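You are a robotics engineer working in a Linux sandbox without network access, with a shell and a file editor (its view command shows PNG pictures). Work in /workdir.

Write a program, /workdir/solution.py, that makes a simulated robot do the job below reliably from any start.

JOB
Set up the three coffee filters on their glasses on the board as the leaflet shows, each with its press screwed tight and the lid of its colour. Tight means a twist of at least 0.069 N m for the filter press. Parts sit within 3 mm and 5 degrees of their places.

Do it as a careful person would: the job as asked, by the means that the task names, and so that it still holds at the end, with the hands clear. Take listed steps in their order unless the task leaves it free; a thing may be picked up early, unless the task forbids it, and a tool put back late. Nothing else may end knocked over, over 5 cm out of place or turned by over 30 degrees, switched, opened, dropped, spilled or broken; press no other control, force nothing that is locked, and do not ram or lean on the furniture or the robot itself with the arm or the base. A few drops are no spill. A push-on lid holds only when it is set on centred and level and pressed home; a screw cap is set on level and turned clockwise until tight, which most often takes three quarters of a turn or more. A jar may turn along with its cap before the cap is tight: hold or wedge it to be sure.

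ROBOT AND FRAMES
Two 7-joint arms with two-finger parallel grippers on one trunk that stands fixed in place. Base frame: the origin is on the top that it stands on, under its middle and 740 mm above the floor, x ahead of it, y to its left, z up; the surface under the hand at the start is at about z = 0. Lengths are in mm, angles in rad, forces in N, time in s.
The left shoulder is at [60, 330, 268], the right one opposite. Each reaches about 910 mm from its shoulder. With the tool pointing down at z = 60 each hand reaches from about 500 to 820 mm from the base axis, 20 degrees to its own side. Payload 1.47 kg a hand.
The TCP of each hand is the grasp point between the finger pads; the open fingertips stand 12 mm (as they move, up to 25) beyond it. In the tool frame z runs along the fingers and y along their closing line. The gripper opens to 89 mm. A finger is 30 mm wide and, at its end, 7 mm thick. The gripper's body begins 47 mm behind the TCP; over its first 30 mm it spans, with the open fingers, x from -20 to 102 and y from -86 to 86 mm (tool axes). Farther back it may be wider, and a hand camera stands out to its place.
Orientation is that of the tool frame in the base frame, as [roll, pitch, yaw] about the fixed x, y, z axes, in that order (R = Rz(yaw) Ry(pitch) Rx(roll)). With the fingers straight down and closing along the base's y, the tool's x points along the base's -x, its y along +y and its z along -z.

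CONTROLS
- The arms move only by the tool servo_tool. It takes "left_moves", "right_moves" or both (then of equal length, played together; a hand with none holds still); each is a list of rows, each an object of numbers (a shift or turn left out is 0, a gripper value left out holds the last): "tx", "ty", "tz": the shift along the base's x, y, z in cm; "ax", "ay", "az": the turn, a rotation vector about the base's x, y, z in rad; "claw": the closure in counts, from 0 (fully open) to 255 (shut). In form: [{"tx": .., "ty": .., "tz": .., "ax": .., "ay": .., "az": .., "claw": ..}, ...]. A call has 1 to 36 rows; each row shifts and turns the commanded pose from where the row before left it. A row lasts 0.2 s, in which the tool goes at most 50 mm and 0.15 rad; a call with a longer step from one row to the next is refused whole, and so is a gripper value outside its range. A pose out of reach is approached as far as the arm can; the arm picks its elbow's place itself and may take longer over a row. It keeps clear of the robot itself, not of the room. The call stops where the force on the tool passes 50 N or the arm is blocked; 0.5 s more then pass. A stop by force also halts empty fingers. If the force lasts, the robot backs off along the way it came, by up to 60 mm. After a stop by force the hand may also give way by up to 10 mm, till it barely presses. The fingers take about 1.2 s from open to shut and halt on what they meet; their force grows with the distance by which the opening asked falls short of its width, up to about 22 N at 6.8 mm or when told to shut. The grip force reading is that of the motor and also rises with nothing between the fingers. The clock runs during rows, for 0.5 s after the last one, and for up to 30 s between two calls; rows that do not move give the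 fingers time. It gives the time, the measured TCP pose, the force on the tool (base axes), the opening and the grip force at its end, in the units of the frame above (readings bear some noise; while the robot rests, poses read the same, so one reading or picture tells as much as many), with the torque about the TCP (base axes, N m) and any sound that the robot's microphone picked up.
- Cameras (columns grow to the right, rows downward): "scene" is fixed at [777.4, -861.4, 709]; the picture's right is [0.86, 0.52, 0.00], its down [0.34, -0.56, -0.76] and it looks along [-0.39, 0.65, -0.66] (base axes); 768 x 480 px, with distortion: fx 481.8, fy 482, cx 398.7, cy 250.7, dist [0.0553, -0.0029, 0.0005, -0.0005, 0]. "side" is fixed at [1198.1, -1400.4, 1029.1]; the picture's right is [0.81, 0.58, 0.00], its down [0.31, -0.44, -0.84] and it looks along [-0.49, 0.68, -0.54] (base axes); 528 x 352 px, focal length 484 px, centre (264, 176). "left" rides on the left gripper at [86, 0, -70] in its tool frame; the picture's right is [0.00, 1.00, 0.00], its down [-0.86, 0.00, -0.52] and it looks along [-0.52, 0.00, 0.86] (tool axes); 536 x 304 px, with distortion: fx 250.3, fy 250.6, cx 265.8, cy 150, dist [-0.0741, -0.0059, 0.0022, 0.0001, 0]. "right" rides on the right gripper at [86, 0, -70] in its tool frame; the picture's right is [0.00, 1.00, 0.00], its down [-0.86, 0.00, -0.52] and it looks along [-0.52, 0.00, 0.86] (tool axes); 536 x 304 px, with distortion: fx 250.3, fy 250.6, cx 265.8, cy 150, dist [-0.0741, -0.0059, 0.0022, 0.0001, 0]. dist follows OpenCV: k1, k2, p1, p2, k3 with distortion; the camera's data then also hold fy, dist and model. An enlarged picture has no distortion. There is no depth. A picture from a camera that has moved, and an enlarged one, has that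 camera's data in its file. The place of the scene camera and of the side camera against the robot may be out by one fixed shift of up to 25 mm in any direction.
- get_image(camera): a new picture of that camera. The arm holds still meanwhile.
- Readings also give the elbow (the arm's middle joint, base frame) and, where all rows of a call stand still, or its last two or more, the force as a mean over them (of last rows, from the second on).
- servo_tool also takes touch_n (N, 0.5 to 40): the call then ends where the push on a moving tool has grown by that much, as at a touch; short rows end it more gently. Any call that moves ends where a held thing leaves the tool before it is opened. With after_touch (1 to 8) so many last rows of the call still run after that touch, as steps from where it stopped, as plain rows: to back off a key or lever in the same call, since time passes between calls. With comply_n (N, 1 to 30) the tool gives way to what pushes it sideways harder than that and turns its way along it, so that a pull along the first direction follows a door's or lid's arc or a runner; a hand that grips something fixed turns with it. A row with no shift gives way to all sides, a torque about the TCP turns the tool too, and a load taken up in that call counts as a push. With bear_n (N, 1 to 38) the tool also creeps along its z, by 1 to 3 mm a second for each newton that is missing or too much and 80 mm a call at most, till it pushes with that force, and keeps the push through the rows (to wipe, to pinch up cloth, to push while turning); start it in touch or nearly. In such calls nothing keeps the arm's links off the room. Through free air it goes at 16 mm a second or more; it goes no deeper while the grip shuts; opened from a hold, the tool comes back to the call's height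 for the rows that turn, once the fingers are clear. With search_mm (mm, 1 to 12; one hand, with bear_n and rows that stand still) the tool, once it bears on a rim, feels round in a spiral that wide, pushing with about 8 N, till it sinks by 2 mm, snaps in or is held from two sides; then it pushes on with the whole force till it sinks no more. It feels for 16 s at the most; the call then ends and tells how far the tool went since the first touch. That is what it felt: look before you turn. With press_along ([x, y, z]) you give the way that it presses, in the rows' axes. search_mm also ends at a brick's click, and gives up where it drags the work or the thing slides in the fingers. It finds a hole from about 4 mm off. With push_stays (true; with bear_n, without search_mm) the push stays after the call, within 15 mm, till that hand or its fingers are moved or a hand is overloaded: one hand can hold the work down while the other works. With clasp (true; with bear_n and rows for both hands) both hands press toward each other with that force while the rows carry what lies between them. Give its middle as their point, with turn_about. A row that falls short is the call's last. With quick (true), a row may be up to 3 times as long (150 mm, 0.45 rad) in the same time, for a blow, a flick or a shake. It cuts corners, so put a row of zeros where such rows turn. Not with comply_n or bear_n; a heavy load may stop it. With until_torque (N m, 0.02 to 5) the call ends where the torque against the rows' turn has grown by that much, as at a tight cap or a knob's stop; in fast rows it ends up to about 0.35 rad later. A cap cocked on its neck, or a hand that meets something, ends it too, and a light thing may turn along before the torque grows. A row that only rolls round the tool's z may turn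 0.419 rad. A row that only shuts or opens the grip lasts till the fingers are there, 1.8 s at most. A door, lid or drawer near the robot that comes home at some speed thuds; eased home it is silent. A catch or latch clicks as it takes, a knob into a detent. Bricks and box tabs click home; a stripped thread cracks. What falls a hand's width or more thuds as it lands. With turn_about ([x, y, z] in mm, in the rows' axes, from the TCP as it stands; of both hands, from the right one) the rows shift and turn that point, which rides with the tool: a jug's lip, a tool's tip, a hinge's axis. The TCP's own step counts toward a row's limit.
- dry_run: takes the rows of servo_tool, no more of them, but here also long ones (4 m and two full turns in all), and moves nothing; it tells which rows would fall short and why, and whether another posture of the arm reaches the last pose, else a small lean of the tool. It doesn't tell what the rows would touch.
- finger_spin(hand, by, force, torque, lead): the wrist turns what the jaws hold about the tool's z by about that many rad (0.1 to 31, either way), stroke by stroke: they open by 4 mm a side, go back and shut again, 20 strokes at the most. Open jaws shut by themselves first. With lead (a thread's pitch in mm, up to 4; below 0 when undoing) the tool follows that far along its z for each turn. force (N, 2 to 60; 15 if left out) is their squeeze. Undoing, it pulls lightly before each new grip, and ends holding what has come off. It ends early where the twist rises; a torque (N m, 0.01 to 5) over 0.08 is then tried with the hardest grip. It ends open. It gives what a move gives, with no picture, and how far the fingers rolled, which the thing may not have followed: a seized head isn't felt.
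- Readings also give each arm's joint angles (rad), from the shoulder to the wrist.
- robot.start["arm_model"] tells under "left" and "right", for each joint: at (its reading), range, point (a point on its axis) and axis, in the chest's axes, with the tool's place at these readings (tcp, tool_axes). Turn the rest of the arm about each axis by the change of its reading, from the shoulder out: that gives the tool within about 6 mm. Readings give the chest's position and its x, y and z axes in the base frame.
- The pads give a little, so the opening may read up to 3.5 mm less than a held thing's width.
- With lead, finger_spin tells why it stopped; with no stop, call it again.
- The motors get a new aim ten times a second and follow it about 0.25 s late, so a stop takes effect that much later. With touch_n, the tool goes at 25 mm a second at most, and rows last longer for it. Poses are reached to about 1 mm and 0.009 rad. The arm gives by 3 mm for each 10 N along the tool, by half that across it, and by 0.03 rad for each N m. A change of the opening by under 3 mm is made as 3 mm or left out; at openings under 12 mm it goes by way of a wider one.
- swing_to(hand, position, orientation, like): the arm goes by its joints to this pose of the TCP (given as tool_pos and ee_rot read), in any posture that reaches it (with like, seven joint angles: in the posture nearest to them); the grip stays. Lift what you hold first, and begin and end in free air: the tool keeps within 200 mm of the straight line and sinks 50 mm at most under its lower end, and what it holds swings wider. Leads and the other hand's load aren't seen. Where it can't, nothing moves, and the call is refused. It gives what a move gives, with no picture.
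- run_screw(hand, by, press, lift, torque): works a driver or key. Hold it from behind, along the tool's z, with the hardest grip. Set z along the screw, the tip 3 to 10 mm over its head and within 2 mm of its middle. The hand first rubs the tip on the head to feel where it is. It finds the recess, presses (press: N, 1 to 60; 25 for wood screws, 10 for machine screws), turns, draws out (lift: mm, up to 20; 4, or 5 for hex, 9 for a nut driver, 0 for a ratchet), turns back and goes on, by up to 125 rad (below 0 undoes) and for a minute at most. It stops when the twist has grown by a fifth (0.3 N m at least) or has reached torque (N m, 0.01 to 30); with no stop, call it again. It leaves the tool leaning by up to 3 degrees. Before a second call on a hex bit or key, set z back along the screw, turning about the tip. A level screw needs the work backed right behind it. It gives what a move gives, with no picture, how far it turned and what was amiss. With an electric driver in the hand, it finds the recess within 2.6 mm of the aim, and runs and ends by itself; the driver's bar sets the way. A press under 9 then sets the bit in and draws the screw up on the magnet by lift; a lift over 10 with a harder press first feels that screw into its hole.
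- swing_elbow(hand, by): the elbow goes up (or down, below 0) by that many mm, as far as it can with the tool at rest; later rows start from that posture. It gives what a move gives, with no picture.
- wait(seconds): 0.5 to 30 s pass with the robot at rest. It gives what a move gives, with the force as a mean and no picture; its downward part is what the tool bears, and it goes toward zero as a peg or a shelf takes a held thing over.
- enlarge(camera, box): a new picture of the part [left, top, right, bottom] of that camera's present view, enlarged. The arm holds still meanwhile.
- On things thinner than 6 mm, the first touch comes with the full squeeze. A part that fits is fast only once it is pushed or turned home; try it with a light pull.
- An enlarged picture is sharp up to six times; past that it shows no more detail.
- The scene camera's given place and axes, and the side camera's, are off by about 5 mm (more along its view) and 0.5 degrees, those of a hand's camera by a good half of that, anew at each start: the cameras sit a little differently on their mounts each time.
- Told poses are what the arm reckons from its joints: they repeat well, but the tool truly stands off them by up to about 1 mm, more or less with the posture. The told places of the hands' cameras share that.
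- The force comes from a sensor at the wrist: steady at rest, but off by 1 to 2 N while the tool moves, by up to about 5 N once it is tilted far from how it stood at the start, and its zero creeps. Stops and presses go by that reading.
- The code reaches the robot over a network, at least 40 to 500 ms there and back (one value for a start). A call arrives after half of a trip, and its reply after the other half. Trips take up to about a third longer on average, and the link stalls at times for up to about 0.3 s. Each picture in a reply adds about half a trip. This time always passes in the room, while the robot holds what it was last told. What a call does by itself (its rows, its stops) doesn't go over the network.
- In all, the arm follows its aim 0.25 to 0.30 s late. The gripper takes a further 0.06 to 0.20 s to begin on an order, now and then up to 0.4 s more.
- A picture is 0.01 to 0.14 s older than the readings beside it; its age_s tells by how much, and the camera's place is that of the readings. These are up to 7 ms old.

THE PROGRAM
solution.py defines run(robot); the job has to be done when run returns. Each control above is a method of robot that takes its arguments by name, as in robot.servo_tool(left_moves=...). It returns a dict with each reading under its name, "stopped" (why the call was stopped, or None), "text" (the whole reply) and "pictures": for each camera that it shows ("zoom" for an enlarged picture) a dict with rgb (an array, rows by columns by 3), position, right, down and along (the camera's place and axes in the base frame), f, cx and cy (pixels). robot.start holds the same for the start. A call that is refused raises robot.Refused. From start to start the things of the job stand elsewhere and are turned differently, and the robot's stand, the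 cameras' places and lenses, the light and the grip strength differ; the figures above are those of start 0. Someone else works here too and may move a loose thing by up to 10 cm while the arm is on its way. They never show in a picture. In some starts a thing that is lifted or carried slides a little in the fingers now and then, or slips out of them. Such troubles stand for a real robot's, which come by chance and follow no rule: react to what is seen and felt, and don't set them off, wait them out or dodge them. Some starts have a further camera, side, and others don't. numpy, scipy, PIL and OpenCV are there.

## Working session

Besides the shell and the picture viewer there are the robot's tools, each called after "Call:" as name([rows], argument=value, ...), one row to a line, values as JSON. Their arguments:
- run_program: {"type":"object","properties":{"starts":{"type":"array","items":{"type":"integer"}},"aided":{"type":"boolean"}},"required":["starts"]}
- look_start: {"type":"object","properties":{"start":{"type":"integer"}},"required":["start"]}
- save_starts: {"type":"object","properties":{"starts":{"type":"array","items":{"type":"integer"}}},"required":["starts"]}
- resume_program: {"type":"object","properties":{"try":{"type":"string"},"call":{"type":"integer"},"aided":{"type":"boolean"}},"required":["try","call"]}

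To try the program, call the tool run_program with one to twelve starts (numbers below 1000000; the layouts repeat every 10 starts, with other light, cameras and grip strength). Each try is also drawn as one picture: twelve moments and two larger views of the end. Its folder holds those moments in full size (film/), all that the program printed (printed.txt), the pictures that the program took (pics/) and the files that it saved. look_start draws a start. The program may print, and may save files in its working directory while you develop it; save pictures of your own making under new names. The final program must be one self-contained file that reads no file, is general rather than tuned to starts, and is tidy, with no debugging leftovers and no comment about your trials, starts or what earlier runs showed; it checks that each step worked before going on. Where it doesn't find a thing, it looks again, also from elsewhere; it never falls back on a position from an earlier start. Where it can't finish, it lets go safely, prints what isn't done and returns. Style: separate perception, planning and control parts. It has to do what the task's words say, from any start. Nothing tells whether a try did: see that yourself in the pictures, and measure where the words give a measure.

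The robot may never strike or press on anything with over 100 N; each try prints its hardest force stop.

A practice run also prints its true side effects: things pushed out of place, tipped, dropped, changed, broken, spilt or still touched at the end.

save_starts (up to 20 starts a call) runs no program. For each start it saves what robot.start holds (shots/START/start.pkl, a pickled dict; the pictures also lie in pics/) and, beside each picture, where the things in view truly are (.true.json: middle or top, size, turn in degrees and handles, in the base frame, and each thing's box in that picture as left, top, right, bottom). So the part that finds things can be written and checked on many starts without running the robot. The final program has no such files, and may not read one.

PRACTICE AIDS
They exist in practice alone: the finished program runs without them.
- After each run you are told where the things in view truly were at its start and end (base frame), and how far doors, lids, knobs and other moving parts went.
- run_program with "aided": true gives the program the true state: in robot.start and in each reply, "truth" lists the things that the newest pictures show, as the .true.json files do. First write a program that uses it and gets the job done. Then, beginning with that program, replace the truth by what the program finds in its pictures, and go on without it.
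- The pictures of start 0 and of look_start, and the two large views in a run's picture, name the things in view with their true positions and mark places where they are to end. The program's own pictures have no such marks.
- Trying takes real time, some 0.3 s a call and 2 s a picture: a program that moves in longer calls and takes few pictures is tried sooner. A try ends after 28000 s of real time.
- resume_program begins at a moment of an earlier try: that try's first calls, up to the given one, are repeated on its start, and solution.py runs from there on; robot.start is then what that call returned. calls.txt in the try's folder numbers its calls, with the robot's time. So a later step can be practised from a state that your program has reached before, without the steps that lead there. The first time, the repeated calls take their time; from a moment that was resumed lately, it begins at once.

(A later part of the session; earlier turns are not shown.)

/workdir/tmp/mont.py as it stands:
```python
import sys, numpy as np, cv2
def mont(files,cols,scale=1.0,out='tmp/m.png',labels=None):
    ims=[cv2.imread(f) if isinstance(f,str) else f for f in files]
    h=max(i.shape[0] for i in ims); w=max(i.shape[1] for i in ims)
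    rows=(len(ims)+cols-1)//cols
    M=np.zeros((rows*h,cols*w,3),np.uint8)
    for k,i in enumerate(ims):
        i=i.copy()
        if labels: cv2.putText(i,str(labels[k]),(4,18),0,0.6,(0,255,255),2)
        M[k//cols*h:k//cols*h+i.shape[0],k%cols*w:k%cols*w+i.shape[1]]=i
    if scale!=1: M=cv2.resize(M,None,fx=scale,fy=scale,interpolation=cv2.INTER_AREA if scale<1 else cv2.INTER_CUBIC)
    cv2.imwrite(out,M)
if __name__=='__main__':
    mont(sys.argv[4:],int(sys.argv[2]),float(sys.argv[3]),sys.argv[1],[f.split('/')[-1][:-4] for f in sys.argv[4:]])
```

View /workdir/tmp/a.png

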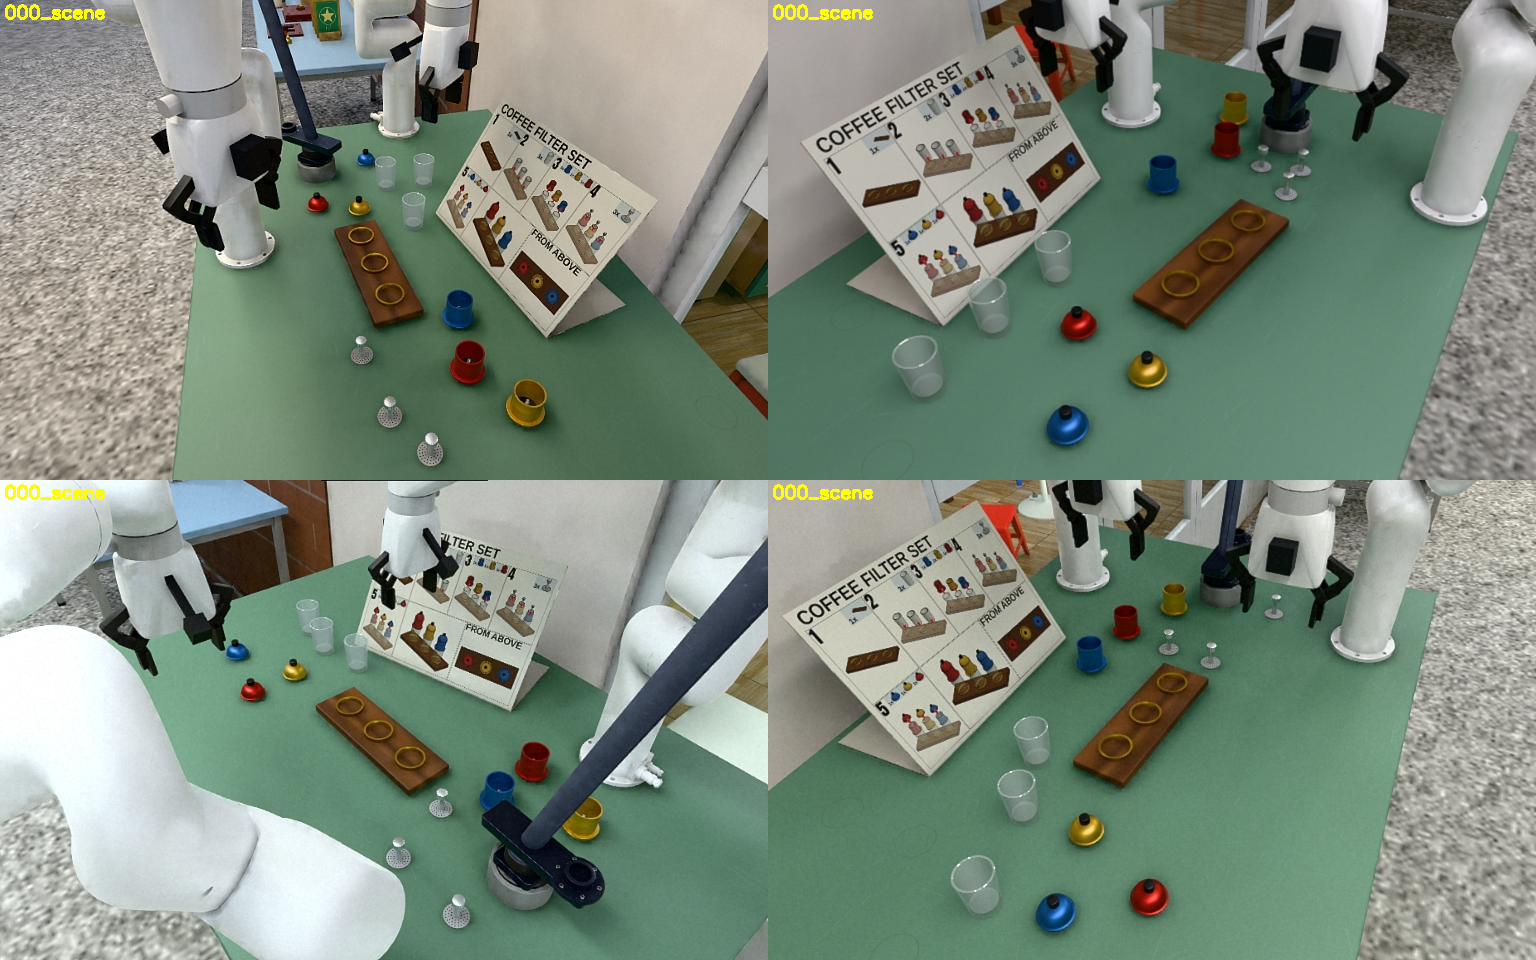

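View /workdir/tmp/b.png

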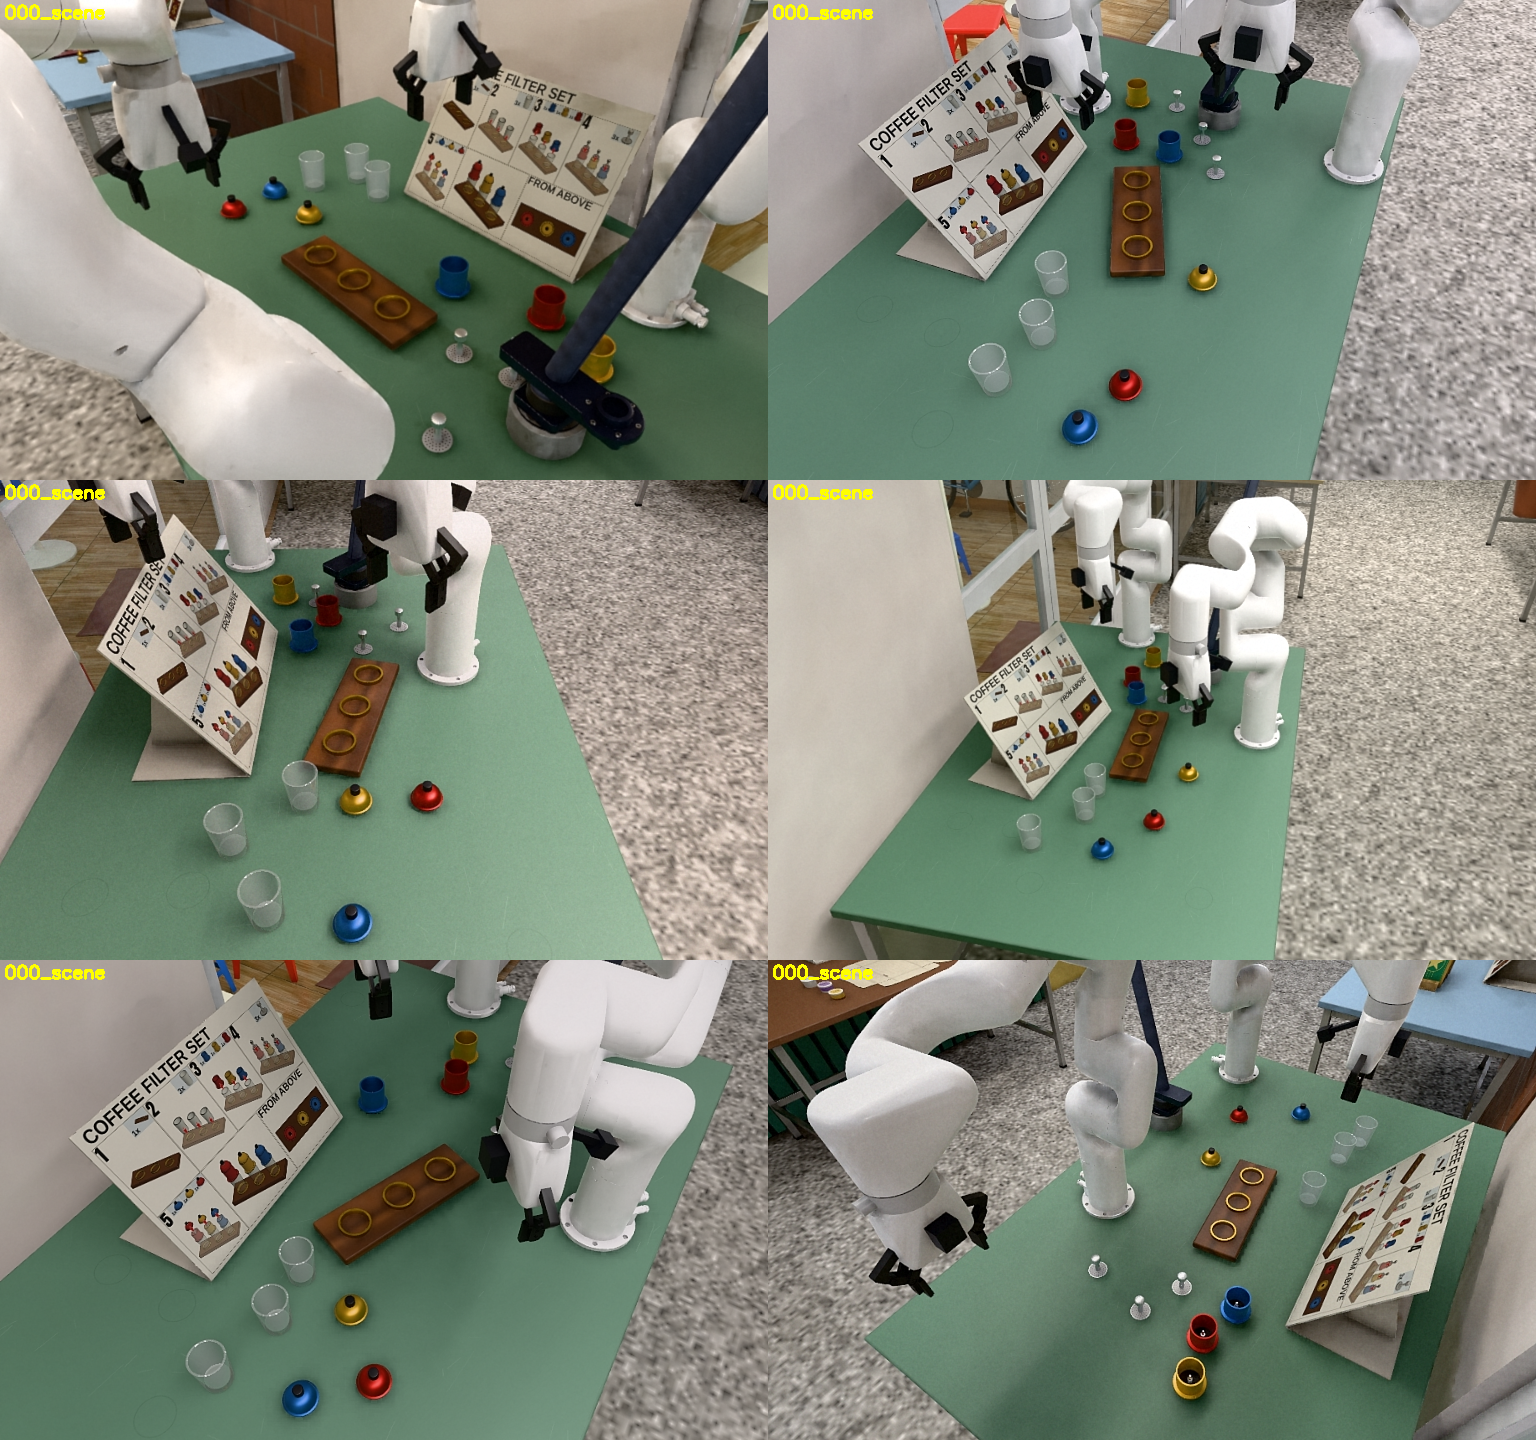

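```bash
cd /workdir; cat > solution.py <<'E'
import numpy as np
def run(robot):
    T=robot.start['truth']
    print(type(T)); print(T)
    r=robot.enlarge(camera='scene',box=[10,10,310,300])
    print(r['text'])
    print({k:v for k,v in r['pictures']['zoom'].items() if k!='rgb'}, r['pictures']['zoom']['rgb'].shape)
    for b in ([10,60,160,200],[140,20,310,160],[60,170,200,300],[150,110,310,240],[290,80,540,220],[160,220,440,470],[290,170,460,320]):
        r=robot.enlarge(camera='scene',box=b)
        print({k:v for k,v in r['pictures']['zoom'].items() if k!='rgb'}, r['pictures']['zoom']['rgb'].shape, r.get('time_s'))
    print(dir(robot))
E
```

```text
(no output)
```

Call:
run_program(starts=[3], aided=true)

```text
start 3: the program ran to its end; ended at 2 s after 8 calls; force stops 0; side effects: none; picture: runs/002_start3/film.png
truly, at the start (base frame, mm): serving board middle [454.0, 25.0, 14.0], turned 174.0 degrees; small glass middle [606.0, -102.0, 38.0], turned 174.0 degrees; red filter cup middle [219.0, -132.0, 27.0], turned -170.0 degrees; red filter lid middle [763.0, 179.0, 21.0], turned 153.0 degrees; small glass middle [712.0, -56.0, 38.0], turned -165.0 degrees; gold filter cup middle [97.0, -76.0, 27.0], turned -175.0 degrees; gold filter lid middle [703.0, 47.0, 21.0], turned 157.0 degrees; small glass middle [857.0, -19.0, 38.0], turned -166.0 degrees; blue filter cup middle [346.0, -146.0, 27.0], turned -180.0 degrees; blue filter lid middle [833.0, 76.0, 21.0], turned -170.0 degrees; filter press middle [237.0, -26.0, 23.0], turned 168.0 degrees; filter press middle [245.0, 68.0, 23.0], turned -163.0 degrees; filter press middle [25.0, 133.0, 23.0], turned 173.0 degrees; leaflet middle [500.0, -335.0, 133.0], turned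 -180.0 degrees
truly, at the end (base frame, mm): serving board middle [454.0, 25.0, 14.0], turned 174.0 degrees; small glass middle [606.0, -102.0, 38.0], turned 174.0 degrees; red filter cup middle [219.0, -132.0, 27.0], turned -170.0 degrees; red filter lid middle [763.0, 179.0, 21.0], turned 153.0 degrees; small glass middle [712.0, -56.0, 38.0], turned -165.0 degrees; gold filter cup middle [97.0, -76.0, 27.0], turned -175.0 degrees; gold filter lid middle [703.0, 47.0, 21.0], turned 157.0 degrees; small glass middle [857.0, -19.0, 38.0], turned -166.0 degrees; blue filter cup middle [346.0, -146.0, 27.0], turned -180.0 degrees; blue filter lid middle [833.0, 76.0, 21.0], turned -170.0 degrees; filter press middle [237.0, -26.0, 23.0], turned 168.0 degrees; filter press middle [245.0, 68.0, 23.0], turned -163.0 degrees; filter press middle [25.0, 133.0, 23.0], turned 173.0 degrees; leaflet middle [500.0, -335.0, 133.0], turned -180.0 degrees
: array([1117.4,  349.9,  710. ]), 'right': array([-0.4166,  0.9091,  0.    ]), 'down': array([ 0.6358,  0.2914, -0.7148]), 'along': array([-0.6498, -0.2978, -0.6994]), 'f': 962.1, 'cx': 668.3, 'cy': 397.7, 'age_s': 0.108} (480, 768, 3)
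{'position': array([1117.4,  349.9,  710. ]), 'right': array([-0.4166,  0.9091,  0.    ]), 'down': array([ 0.6358,  0.2914, -0.7148]), 'along': array([-0.6498, -0.2978, -0.6994]), 'f': 1999.0, 'cx': 1388.7, 'cy': 652.1, 'age_s': 0.091} (480, 768, 3) None
{'position': array([1117.4,  349.9,  710. ]), 'right': array([-0.4166,  0.9091,  0.    ]), 'down': array([ 0.6358,  0.2914, -0.7148]), 'along': array([-0.6498, -0.2978, -0.6994]), 'f': 1991.8, 'cx': 977.3, 'cy': 789.8, 'age_s': 0.054} (480, 768, 3) None
{'position': array([1117.4,  349.9,  710. ]), 'right': array([-0.4166,  0.9091,  0.    ]), 'down': array([ 0.6358,  0.2914, -0.7148]), 'along': array([-0.6498, -0.2978, -0.6994]), 'f': 2143.8, 'cx': 1369.3, 'cy': 298.1, 'age_s': 0.084} (480, 768, 3) None
{'position': array([1117.4,  349.9,  710. ]), 'right': array([-0.4166,  0.9091,  0.    ]), 'down': array([ 0.6358,  0.2914, -0.7148]), 'along': array([-0.6498, -0.2978, -0.6994]), 'f': 2136.8, 'cx': 1004.1, 'cy': 519.5, 'age_s': 0.06} (480, 768, 3) None
{'position': array([1117.4,  349.9,  710. ]), 'right': array([-0.4166,  0.9091,  0.    ]), 'down': array([ 0.6358,  0.2914, -0.7148]), 'along': array([-0.6498, -0.2978, -0.6994]), 'f': 1774.1, 'cx': 334.0, 'cy': 548.7, 'age_s': 0.11} (480, 768, 3) None
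{'position': array([1117.4,  349.9,  710. ]), 'right': array([-0.4166,  0.9091,  0.    ]), 'down': array([ 0.6358,  0.2914, -0.7148]), 'along': array([-0.6498, -0.2978, -0.6994]), 'f': 1114.7, 'cx': 572.7, 'cy': 59.3, 'age_s': 0.083} (480, 768, 3) None
{'position': array([1117.4,  349.9,  710. ]), 'right': array([-0.4166,  0.9091,  0.    ]), 'down': array([ 0.6358,  0.2914, -0.7148]), 'along': array([-0.6498, -0.2978, -0.6994]), 'f': 1845.5, 'cx': 459.5, 'cy': 258.2, 'age_s': 0.046} (480, 768, 3) None
['Refused', '__class__', '__copy__', '__deepcopy__', '__delattr__', '__dict__', '__dir__', '__doc__', '__eq__', '__firstlineno__', '__format__', '__ge__', '__getattr__', '__getattribute__', '__getstate__', '__gt__', '__hash__', '__init__', '__init_subclass__', '__le__', '__lt__', '__module__', '__ne__', '__new__', '__reduce__', '__reduce_ex__', '__repr__', '__setattr__', '__sizeof__', '__static_attributes__', '__str__', '__subclasshook__', '__weakref__', '_answer', '_n', 'start']
```

Call:
look_start(start=3)

```text
time_s: 0.0
left_tool_pos: [405.2, 222.8, 260.9]
left_ee_rot: [-3.136, -0.001, 3.141]
left_ft_force: [0.0, 0.0, 0.0]
left_wrist_torque: [0.0, 0.0, 0.0]
left_finger_gap: 88.8
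left_grip_force: 0.0
left_joint angles: [1.311, -0.616, -0.826, 2.304, -0.449, 1.311, -2.431]
left_elbow: [60.9, 476.0, 528.0]
right_tool_pos: [387.1, -61.5, 293.6]
right_ee_rot: [3.14, 0.002, 3.138]
right_ft_force: [0.0, 0.0, 0.0]
right_wrist_torque: [0.0, 0.0, 0.0]
right_finger_gap: 88.8
right_grip_force: 0.0
right_joint angles: [0.648, -0.188, 0.037, 2.054, 0.007, 1.274, -2.459]
right_elbow: [56.0, -331.1, 565.9]
chest position: [-0.2, 0.1, 268.0]
chest axes: [[1.0, -0.0004, 0.0], [0.0004, 1.0, 0.0], [0.0, 0.0, 1.0]]
pictures: runs/003_start3/pics/000_scene.png, runs/003_start3/pics/000_right.png, runs/003_start3/pics/000_left.png, runs/003_start3/pics/000_side.png
```

```bash
cd /workdir; ls runs/002_start3 runs/002_start3/*/; cat runs/002_start3/calls.txt; head -c 1500 runs/002_start3/printed.txt; python3 tmp/mont.py tmp/a.png 2 1 $(ls runs/002_start3/pics/*zoom.png)
```

```text
runs/002_start3:
calls.txt
film
film.png
pics
printed.txt
solution.py

runs/002_start3/film/:
00_0s.png
01_0s.png
02_0s.png
03_0s.png
04_0s.png
05_0s.png
06_2s.png
07_2s.png
08_2s.png
09_2s.png
10_2s.png
11_2s.png

runs/002_start3/pics/:
000_left.json
000_left.png
000_right.json
000_right.png
000_scene.json
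000_scene.png
000_side.json
000_side.png
001_zoom.json
001_zoom.png
002_zoom.json
002_zoom.png
003_zoom.json
003_zoom.png
004_zoom.json
004_zoom.png
005_zoom.json
005_zoom.png
006_zoom.json
006_zoom.png
007_zoom.json
007_zoom.png
008_zoom.json
008_zoom.png
1 0.1 s enlarge
2 0.4 s enlarge
3 0.6 s enlarge
4 0.8 s enlarge
5 1.1 s enlarge
6 1.4 s enlarge
7 1.6 s enlarge
8 1.9 s enlarge
<class 'list'>
[{'name': 'serving board', 'centre': [454.0, 25.0, 14.0], 'size': [300.0, 100.0, 28.0], 'yaw': 174.0, 'tilt': 0, 'foot_top_z': [0.0, 28.0]}, {'name': 'small glass', 'centre': [606.0, -102.0, 38.0], 'size': [54.0, 54.0, 75.0], 'yaw': 174.0, 'tilt': 0, 'foot_top_z': [0.0, 75.0]}, {'name': 'red filter cup', 'centre': [219.0, -132.0, 27.0], 'size': [60.0, 60.0, 54.0], 'yaw': -170.0, 'tilt': 0, 'foot_top_z': [0.0, 54.0]}, {'name': 'red filter lid', 'centre': [763.0, 179.0, 21.0], 'size': [52.0, 52.0, 41.0], 'yaw': 153.0, 'tilt': 0, 'foot_top_z': [0.0, 41.0]}, {'name': 'small glass', 'centre': [712.0, -56.0, 38.0], 'size': [54.0, 54.0, 75.0], 'yaw': -165.0, 'tilt': 0, 'foot_top_z': [0.0, 75.0]}, {'name': 'gold filter cup', 'centre': [97.0, -76.0, 27.0], 'size': [60.0, 60.0, 54.0], 'yaw': -175.0, 'tilt': 0, 'foot_top_z': [0.0, 54.0]}, {'name': 'gold filter lid', 'centre': [703.0, 47.0, 21.0], 'size': [52.0, 52.0, 41.0], 'yaw': 157.0, 'tilt': 0, 'foot_top_z': [0.0, 41.0]}, {'name': 'small glass', 'centre': [857.0, -19.0, 38.0], 'size': [54.0, 54.0, 75.0], 'yaw': -166.0, 'tilt': 0, 'foot_top_z': [0.0, 75.0]}, {'name': 'blue filter cup', 'centre': [346.0, -146.0, 27.0], 'size': [60.0, 60.0, 54.0], 'yaw': -180.0, 'tilt': 0, 'foot_top_z': [0.0, 54.0]}, {'name': 'blue filter lid', 'centre': [833.0, 76.0, 21.0], 'size': [52.0, 52.0, 41.0], 'yaw': -170.0, 'tilt': 0, 'foot_top_z': [0.0, 41.0]},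 {'name': 'filter press', 'centre': [237.0, -26.0, 23.0], 'size': [40.0, 40.0, 46.0]
```

View /workdir/tmp/a.png

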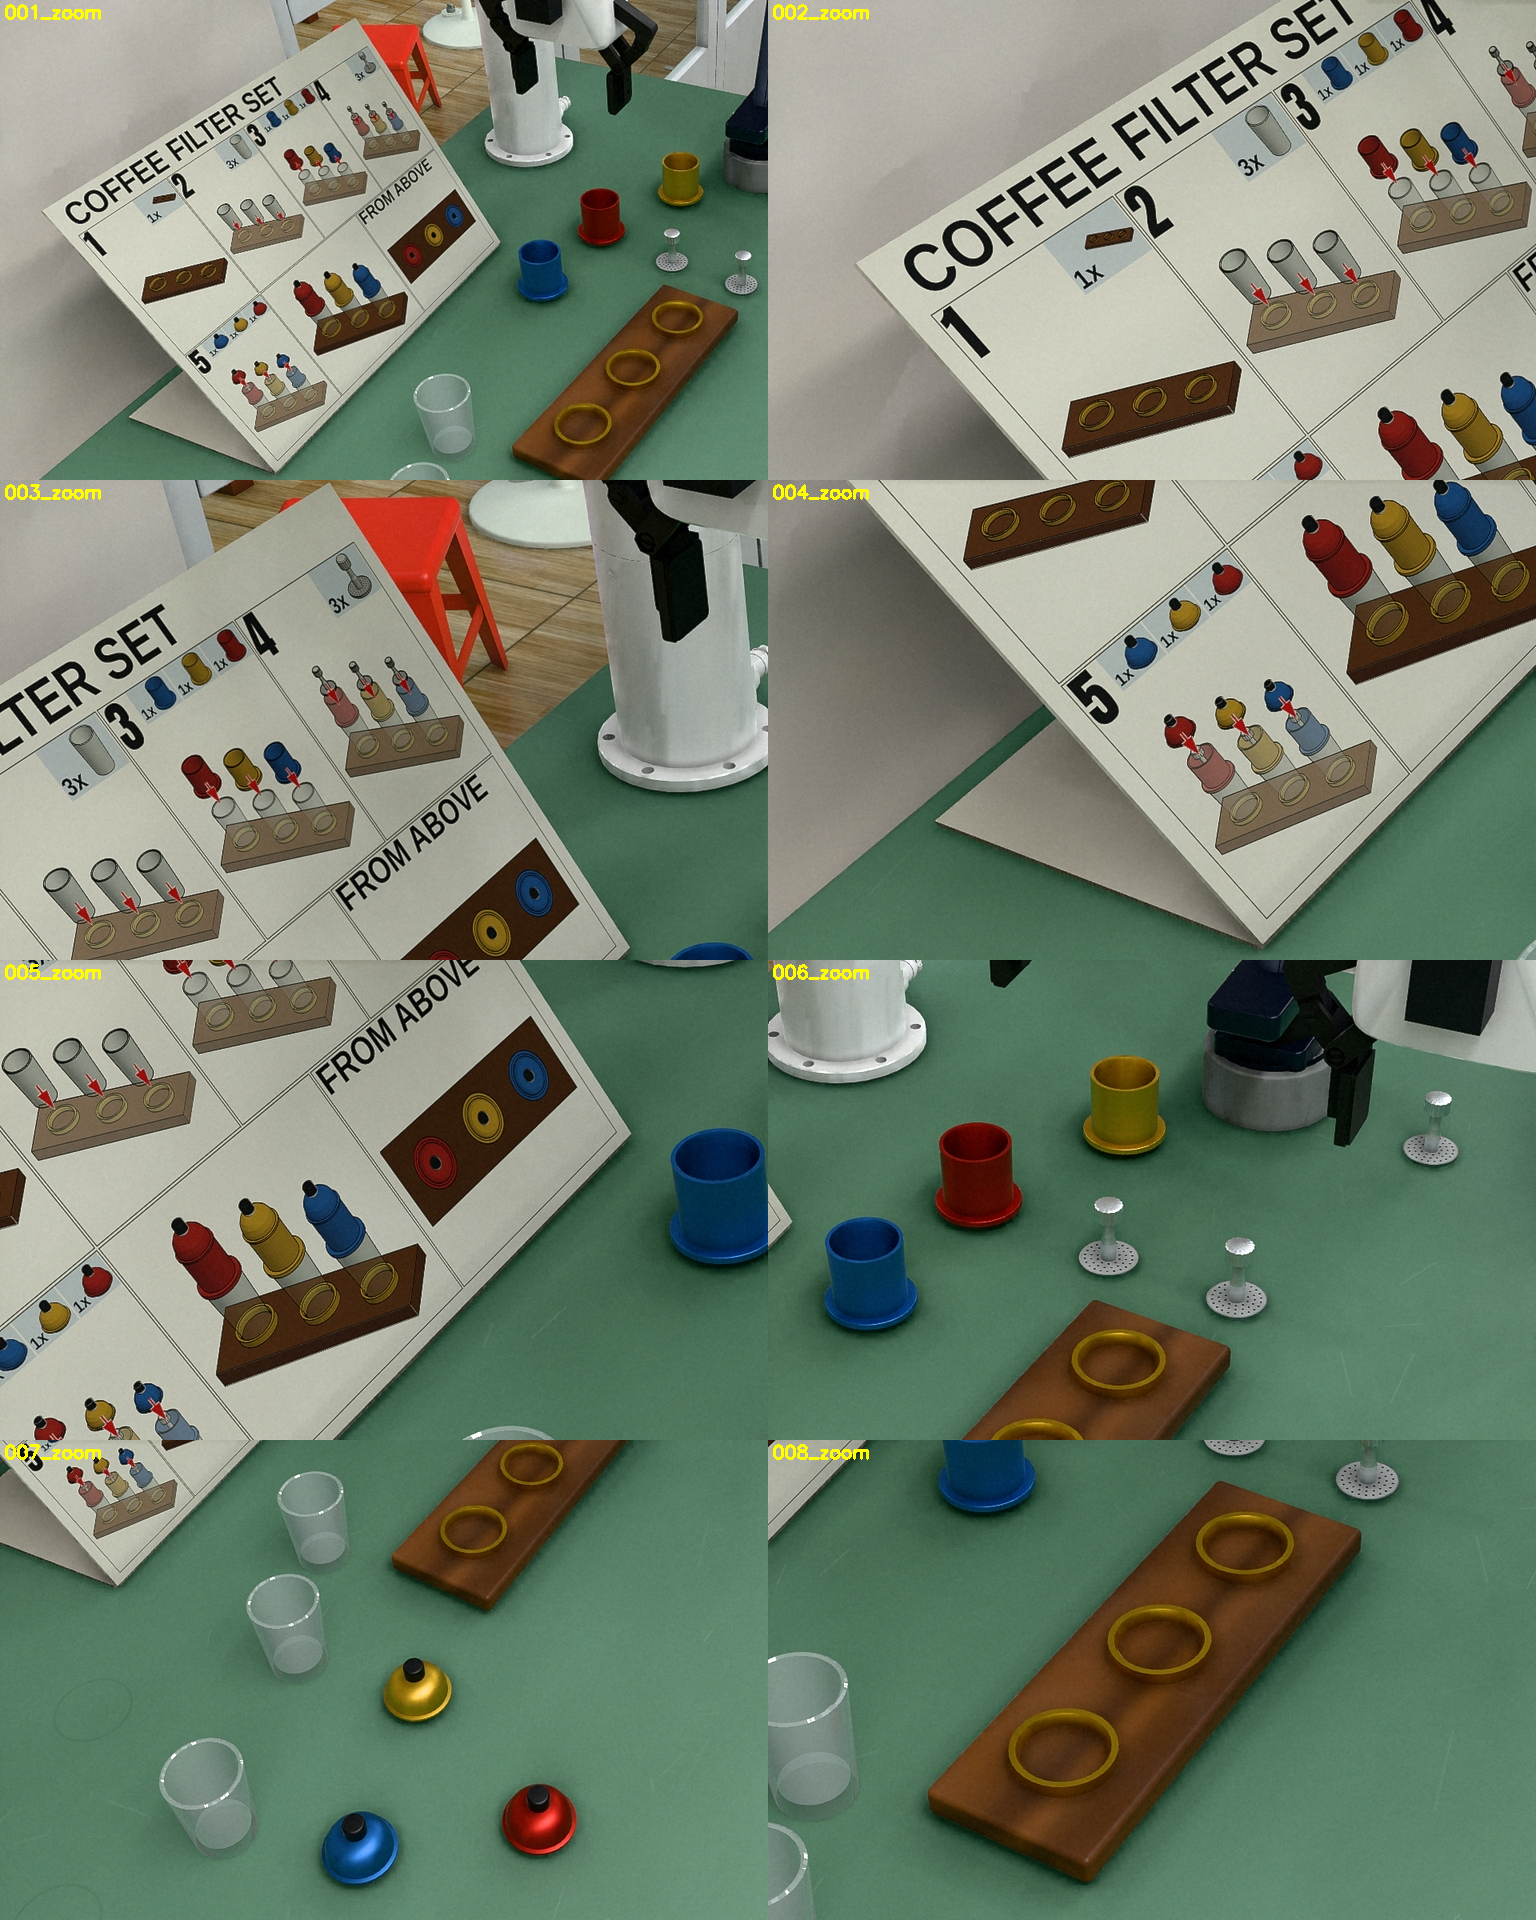

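View /workdir/runs/002_start3/film.png

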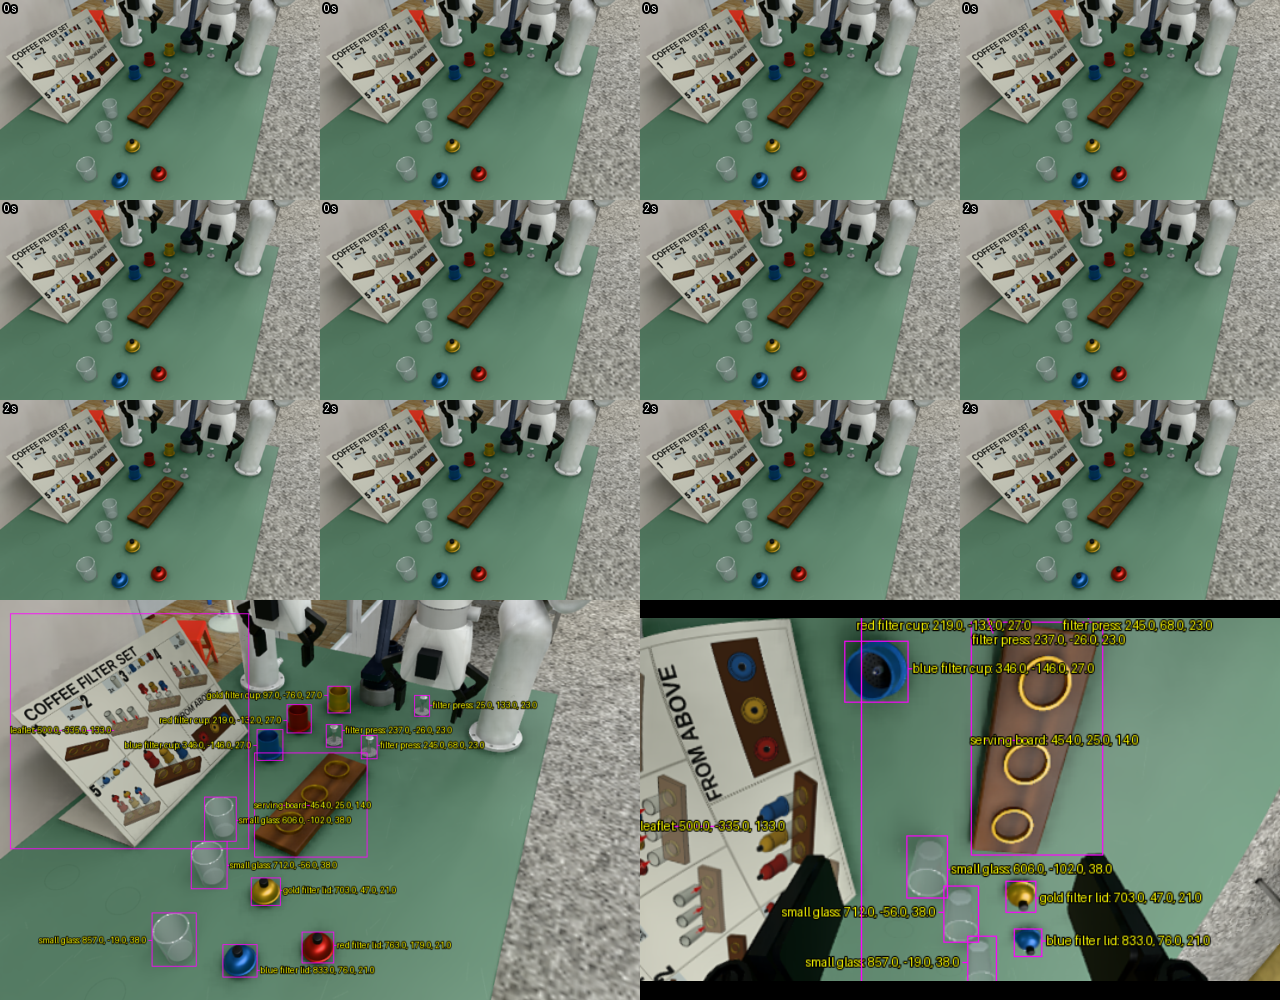

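```bash
cd /workdir; mkdir -p dev; cat > dev/base.py <<'E'
import time, pickle, json
import numpy as np, cv2
from scipy.spatial.transform import Rotation as Rot
np.set_printoptions(precision=2, suppress=True, linewidth=200)
def toolR(yaw, tilt=0.0):
    """yaw: direction of the tool x (camera side); tilt>0 leans the fingers toward the camera side."""
    R0=np.array([[1,0,0],[0,-1,0],[0,0,-1.]])
    return Rot.from_euler('z',yaw).as_matrix()@R0@Rot.from_euler('y',tilt).as_matrix()
class Bot:
    def __init__(s,robot):
        s.r=robot; s.st=dict(robot.start); s.log=[]
        s.cmd={h:s.pose(h) for h in('left','right')}
    def pose(s,h):
        return np.array(s.st[h+'_tool_pos'],float), Rot.from_euler('xyz',s.st[h+'_ee_rot']).as_matrix()
    def call(s,name,**k):
        t=time.time()
        r=getattr(s.r,name)(**k)
        s.st.update({a:b for a,b in r.items()})
        s.log.append((name,k,{a:b for a,b in r.items() if a!='pictures'}))
        r['wall']=time.time()-t
        return r
    def rows(s,h,p,R=None,step=40,rstep=0.13,claw=None):
        p0,R0=s.pose(h)
        if R is None: R=R0
        d=np.array(p,float)-p0; w=Rot.from_matrix(R@R0.T).as_rotvec()
        n=int(max(1,np.ceil(np.linalg.norm(d)/step),np.ceil(np.linalg.norm(w)/rstep)))
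        row=dict(tx=d[0]/n/10,ty=d[1]/n/10,tz=d[2]/n/10,ax=w[0]/n,ay=w[1]/n,az=w[2]/n)
        if claw is not None: row['claw']=claw
        return [row]*n
    def move(s,h,p,R=None,step=40,claw=None,**k):
        rows=s.rows(h,p,R,step,claw=claw)
        for i in range(0,len(rows),36):
            r=s.call('servo_tool',**{h+'_moves':rows[i:i+36]},**k)
        q,Q=s.pose(h)
        print('move',h,np.array(p),'err',q-p,'rot',0 if R is None else Rot.from_matrix(Q@R.T).as_rotvec(degrees=True),'F',s.st[h+'_ft_force'],'T',s.st[h+'_wrist_torque'],'gap',s.st[h+'_finger_gap'],'t',s.st['time_s'],r['stopped'],list(r['pictures']),'wall %.1f'%r['wall'],np.array(s.st[h+'_joint angles']))
        return r
    def claw(s,h,c):
        r=s.call('servo_tool',**{h+'_moves':[dict(claw=c)]})
        print('claw',c,s.st[h+'_finger_gap'],s.st[h+'_grip_force'],s.st[h+'_tool_pos'],s.st[h+'_ft_force'],s.st['time_s'],r['stopped'])
        return r
    def zoom(s,h,P,size):
        p,R=s.pose(h)
        c=p+R@np.array([86,0,-70.]); al=R@np.array([-.517,0,.856]); ri=R[:,1]; dn=np.cross(al,ri)
        d=np.array(P)-c; z=d@al; u=265.8+250.3*(d@ri)/z; v=150+250.3*(d@dn)/z; w=250*size/z/2
        box=[int(max(0,u-w)),int(max(0,v-w)),int(min(536,u+w)),int(min(304,v+w))]
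        r=s.call('enlarge',camera=h,box=box)
        print('zoom',box,r['pictures']['zoom']['rgb'].shape,r['pictures']['zoom']['f'],'wall %.1f'%r['wall'])
        return r
    def save(s):
        pickle.dump(s.log,open('log.pkl','wb'))
def truth(T,name):
    return [np.array(t['centre']) for t in T if t['name']==name]
E
cat > dev/e1.py <<'E'
def run(robot):
    b=Bot(robot); T=robot.start['truth']
    try:
        r=b.move('left',[420,200,260]); print(r['text']); print(r.keys())
        r=b.call('dry_run',left_moves=b.rows('left',[857,-19,60],step=50)); print(r['text'],r.keys())
        r=b.call('dry_run',left_moves=b.rows('left',[97,-76,40],step=50)); print(r['text'])
        r=b.call('dry_run',left_moves=b.rows('left',[25,133,40],step=50)); print(r['text'])
        b.move('right',[300,-300,420])
        b.move('left',[380,20,200])
        b.move('left',[450,25,110]); b.zoom('left',[454,25,28],90)
        r=b.call('get_image',camera='left'); print(r['text'],r['wall'])
        b.move('left',[600,0,200])
        b.move('left',[600,-50,130]); b.zoom('left',[606,-102,38],110)
        b.move('left',[680,60,110]); b.zoom('left',[703,47,21],80)
        b.move('left',[450,0,200])
        b.move('left',[400,-100,130]); b.zoom('left',[346,-146,27],90)
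        b.move('left',[330,-100,130]); b.zoom('left',[346,-146,27],90)
        b.move('left',[300,60,100]); b.zoom('left',[245,68,23],70)
        b.move('left',[240,68,90]); b.zoom('left',[245,68,23],70)
        b.move('left',[350,68,150])
        b.move('left',[350,68,150],toolR(np.pi/2))
        b.move('left',[350,68,150],toolR(0))
        b.move('left',[350,68,150],toolR(0,-0.6)); b.zoom('left',[245,68,23],70); b.zoom('left',[219,-132,27],100); b.zoom('left',[0,0,60],300)
        for c in (50,100,150,200,230,255,0): b.claw('left',c)
    finally:
        b.save()
E
cat dev/base.py dev/e1.py > solution.py
```

```text
(no output)
```

Call:
run_program(starts=[3], aided=true)

```text
start 3: the program ran to its end; ended at 41 s after 37 calls; force stops 0; side effects: none; picture: runs/004_start3/film.png
truly, at the start (base frame, mm): serving board middle [454.0, 25.0, 14.0], turned 174.0 degrees; small glass middle [606.0, -102.0, 38.0], turned 174.0 degrees; red filter cup middle [219.0, -132.0, 27.0], turned -170.0 degrees; red filter lid middle [763.0, 179.0, 21.0], turned 153.0 degrees; small glass middle [712.0, -56.0, 38.0], turned -165.0 degrees; gold filter cup middle [97.0, -76.0, 27.0], turned -175.0 degrees; gold filter lid middle [703.0, 47.0, 21.0], turned 157.0 degrees; small glass middle [857.0, -19.0, 38.0], turned -166.0 degrees; blue filter cup middle [346.0, -146.0, 27.0], turned -180.0 degrees; blue filter lid middle [833.0, 76.0, 21.0], turned -170.0 degrees; filter press middle [237.0, -26.0, 23.0], turned 168.0 degrees; filter press middle [245.0, 68.0, 23.0], turned -163.0 degrees; filter press middle [25.0, 133.0, 23.0], turned 173.0 degrees; leaflet middle [500.0, -335.0, 133.0], turned -180.0 degrees
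truly, at the end (base frame, mm): serving board middle [454.0, 25.0, 14.0], turned 174.0 degrees; small glass middle [606.0, -102.0, 38.0], turned 174.0 degrees; red filter cup middle [219.0, -132.0, 27.0], turned -170.0 degrees; red filter lid middle [763.0, 179.0, 21.0], turned 153.0 degrees; small glass middle [712.0, -56.0, 38.0], turned -165.0 degrees; gold filter cup middle [97.0, -76.0, 27.0], turned -175.0 degrees; gold filter lid middle [703.0, 47.0, 21.0], turned 157.0 degrees; small glass middle [857.0, -19.0, 38.0], turned -166.0 degrees; blue filter cup middle [346.0, -146.0, 27.0], turned -180.0 degrees; blue filter lid middle [833.0, 76.0, 21.0], turned -170.0 degrees; filter press middle [237.0, -26.0, 23.0], turned 168.0 degrees; filter press middle [245.0, 68.0, 23.0], turned -163.0 degrees; filter press middle [25.0, 133.0, 23.0], turned 173.0 degrees; leaflet middle [500.0, -335.0, 133.0], turned -180.0 degrees
-0.67  1.1   0.56  1.25 -2.98]
zoom [199, 112, 303, 216] (306, 536, 3) 731.3 wall 0.4
move left [450   0 200] err [ 0.3  1.  -0.5] rot 0 F [-0.2, -0.1, 0.3] T [0.03, -0.03, -0.01] gap 88.8 t 16.8 None [] wall 1.2 [ 1.52  0.24 -0.88  1.93  0.22  1.07 -2.6 ]
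move left [ 400 -100  130] err [0.5 1.3 0.2] rot 0 F [0.1, 0.1, -0.1] T [-0.01, 0.01, -0.01] gap 88.8 t 19.0 None [] wall 1.3 [ 1.55  0.47 -0.74  1.85  0.38  0.97 -2.5 ]
zoom [126, 0, 262, 123] (306, 536, 3) 574.9 wall 0.6
move left [ 330 -100  130] err [-0.3 -0.1  0.4] rot 0 F [-0.2, 0.0, 0.3] T [0.01, -0.02, -0.01] gap 88.8 t 20.4 None [] wall 0.7 [ 1.74  0.33 -0.78  2.03  0.3   0.89 -2.35]
zoom [153, 91, 265, 203] (306, 536, 3) 671.4 wall 0.4
move left [300  60 100] err [-0.1 -0.1 -0.5] rot 0 F [-0.2, 0.2, -0.3] T [-0.03, -0.03, -0.01] gap 88.8 t 22.4 None [] wall 1.0 [ 1.72 -0.23 -0.9   2.61 -0.27  0.69 -2.09]
zoom [219, 0, 343, 124] (306, 536, 3) 587.6 wall 0.4
move left [240  68  90] err [ 0.6  0.6 -0.1] rot 0 F [0.0, 0.4, 0.1] T [-0.06, 0.02, -0.01] gap 88.8 t 23.7 None [] wall 0.6 [ 1.67 -0.35 -0.75  2.75 -0.38  0.68 -1.89]
zoom [212, 106, 318, 213] (306, 536, 3) 712.4 wall 0.4
move left [350  68 150] err [0.1 0.1 0.6] rot 0 F [0.3, 0.4, 0.0] T [-0.06, 0.03, 0.0] gap 88.8 t 25.4 None [] wall 0.8 [ 1.7  -0.27 -0.94  2.44 -0.28  0.87 -2.19]
move left [350  68 150] err [ 0.1 -1.2 -0.7] rot [0.06 0.02 0.13] F [-0.6, 0.1, -0.1] T [-0.04, -0.07, -0.01] gap 88.8 t 28.8 None [] wall 1.9 [ 2.42 -1.45 -1.24  2.33 -1.25  1.72 -3.06]
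move left [350  68 150] err [-0.1  0.   0.9] rot [ 0.19  0.77 84.91] F [-0.1, 0.6, 0.2] T [-0.09, -0.02, -0.01] gap 88.8 t 29.9 None [] wall 0.6 [ 2.71 -2.02 -0.97  2.3  -1.54  2.3  -3.06]
move left [350  68 150] err [-1.1 -0.6  1. ] rot [ 25.63 -27.21  81.91] F [0.1, 0.3, 0.0] T [-0.03, 0.01, -0.01] gap 88.8 t 30.8 None [] wall 0.5 [ 2.71 -2.02 -0.97  2.3  -1.54  2.3  -3.06]
zoom [109, 84, 188, 164] (306, 536, 3) 922.2 wall 0.6
zoom [140, 229, 218, 304] (306, 536, 3) 931.3 wall 0.4
zoom [0, 68, 63, 304] (306, 536, 3) 265.2 wall 0.5
claw 50 72.2 0.0 [348.7, 67.8, 151.0] [0.0, 0.2, 0.5] 32.9 None
claw 100 54.0 0.1 [348.8, 67.8, 151.0] [0.2, 0.1, 0.4] 34.2 None
claw 150 36.6 0.1 [348.8, 67.8, 150.9] [0.2, 0.2, 0.5] 35.5 None
claw 200 18.9 0.2 [348.6, 67.9, 151.2] [-0.1, 0.3, 0.2] 36.7 None
claw 230 8.1 0.1 [348.6, 67.9, 151.1] [-0.1, 0.5, 0.1] 38.0 None
claw 255 0.0 22.3 [348.6, 67.9, 151.1] [-0.1, 0.4, 0.1] 39.1 None
claw 0 88.8 0.1 [348.7, 67.9, 151.0] [0.1, 0.4, 0.3] 41.2 None
```

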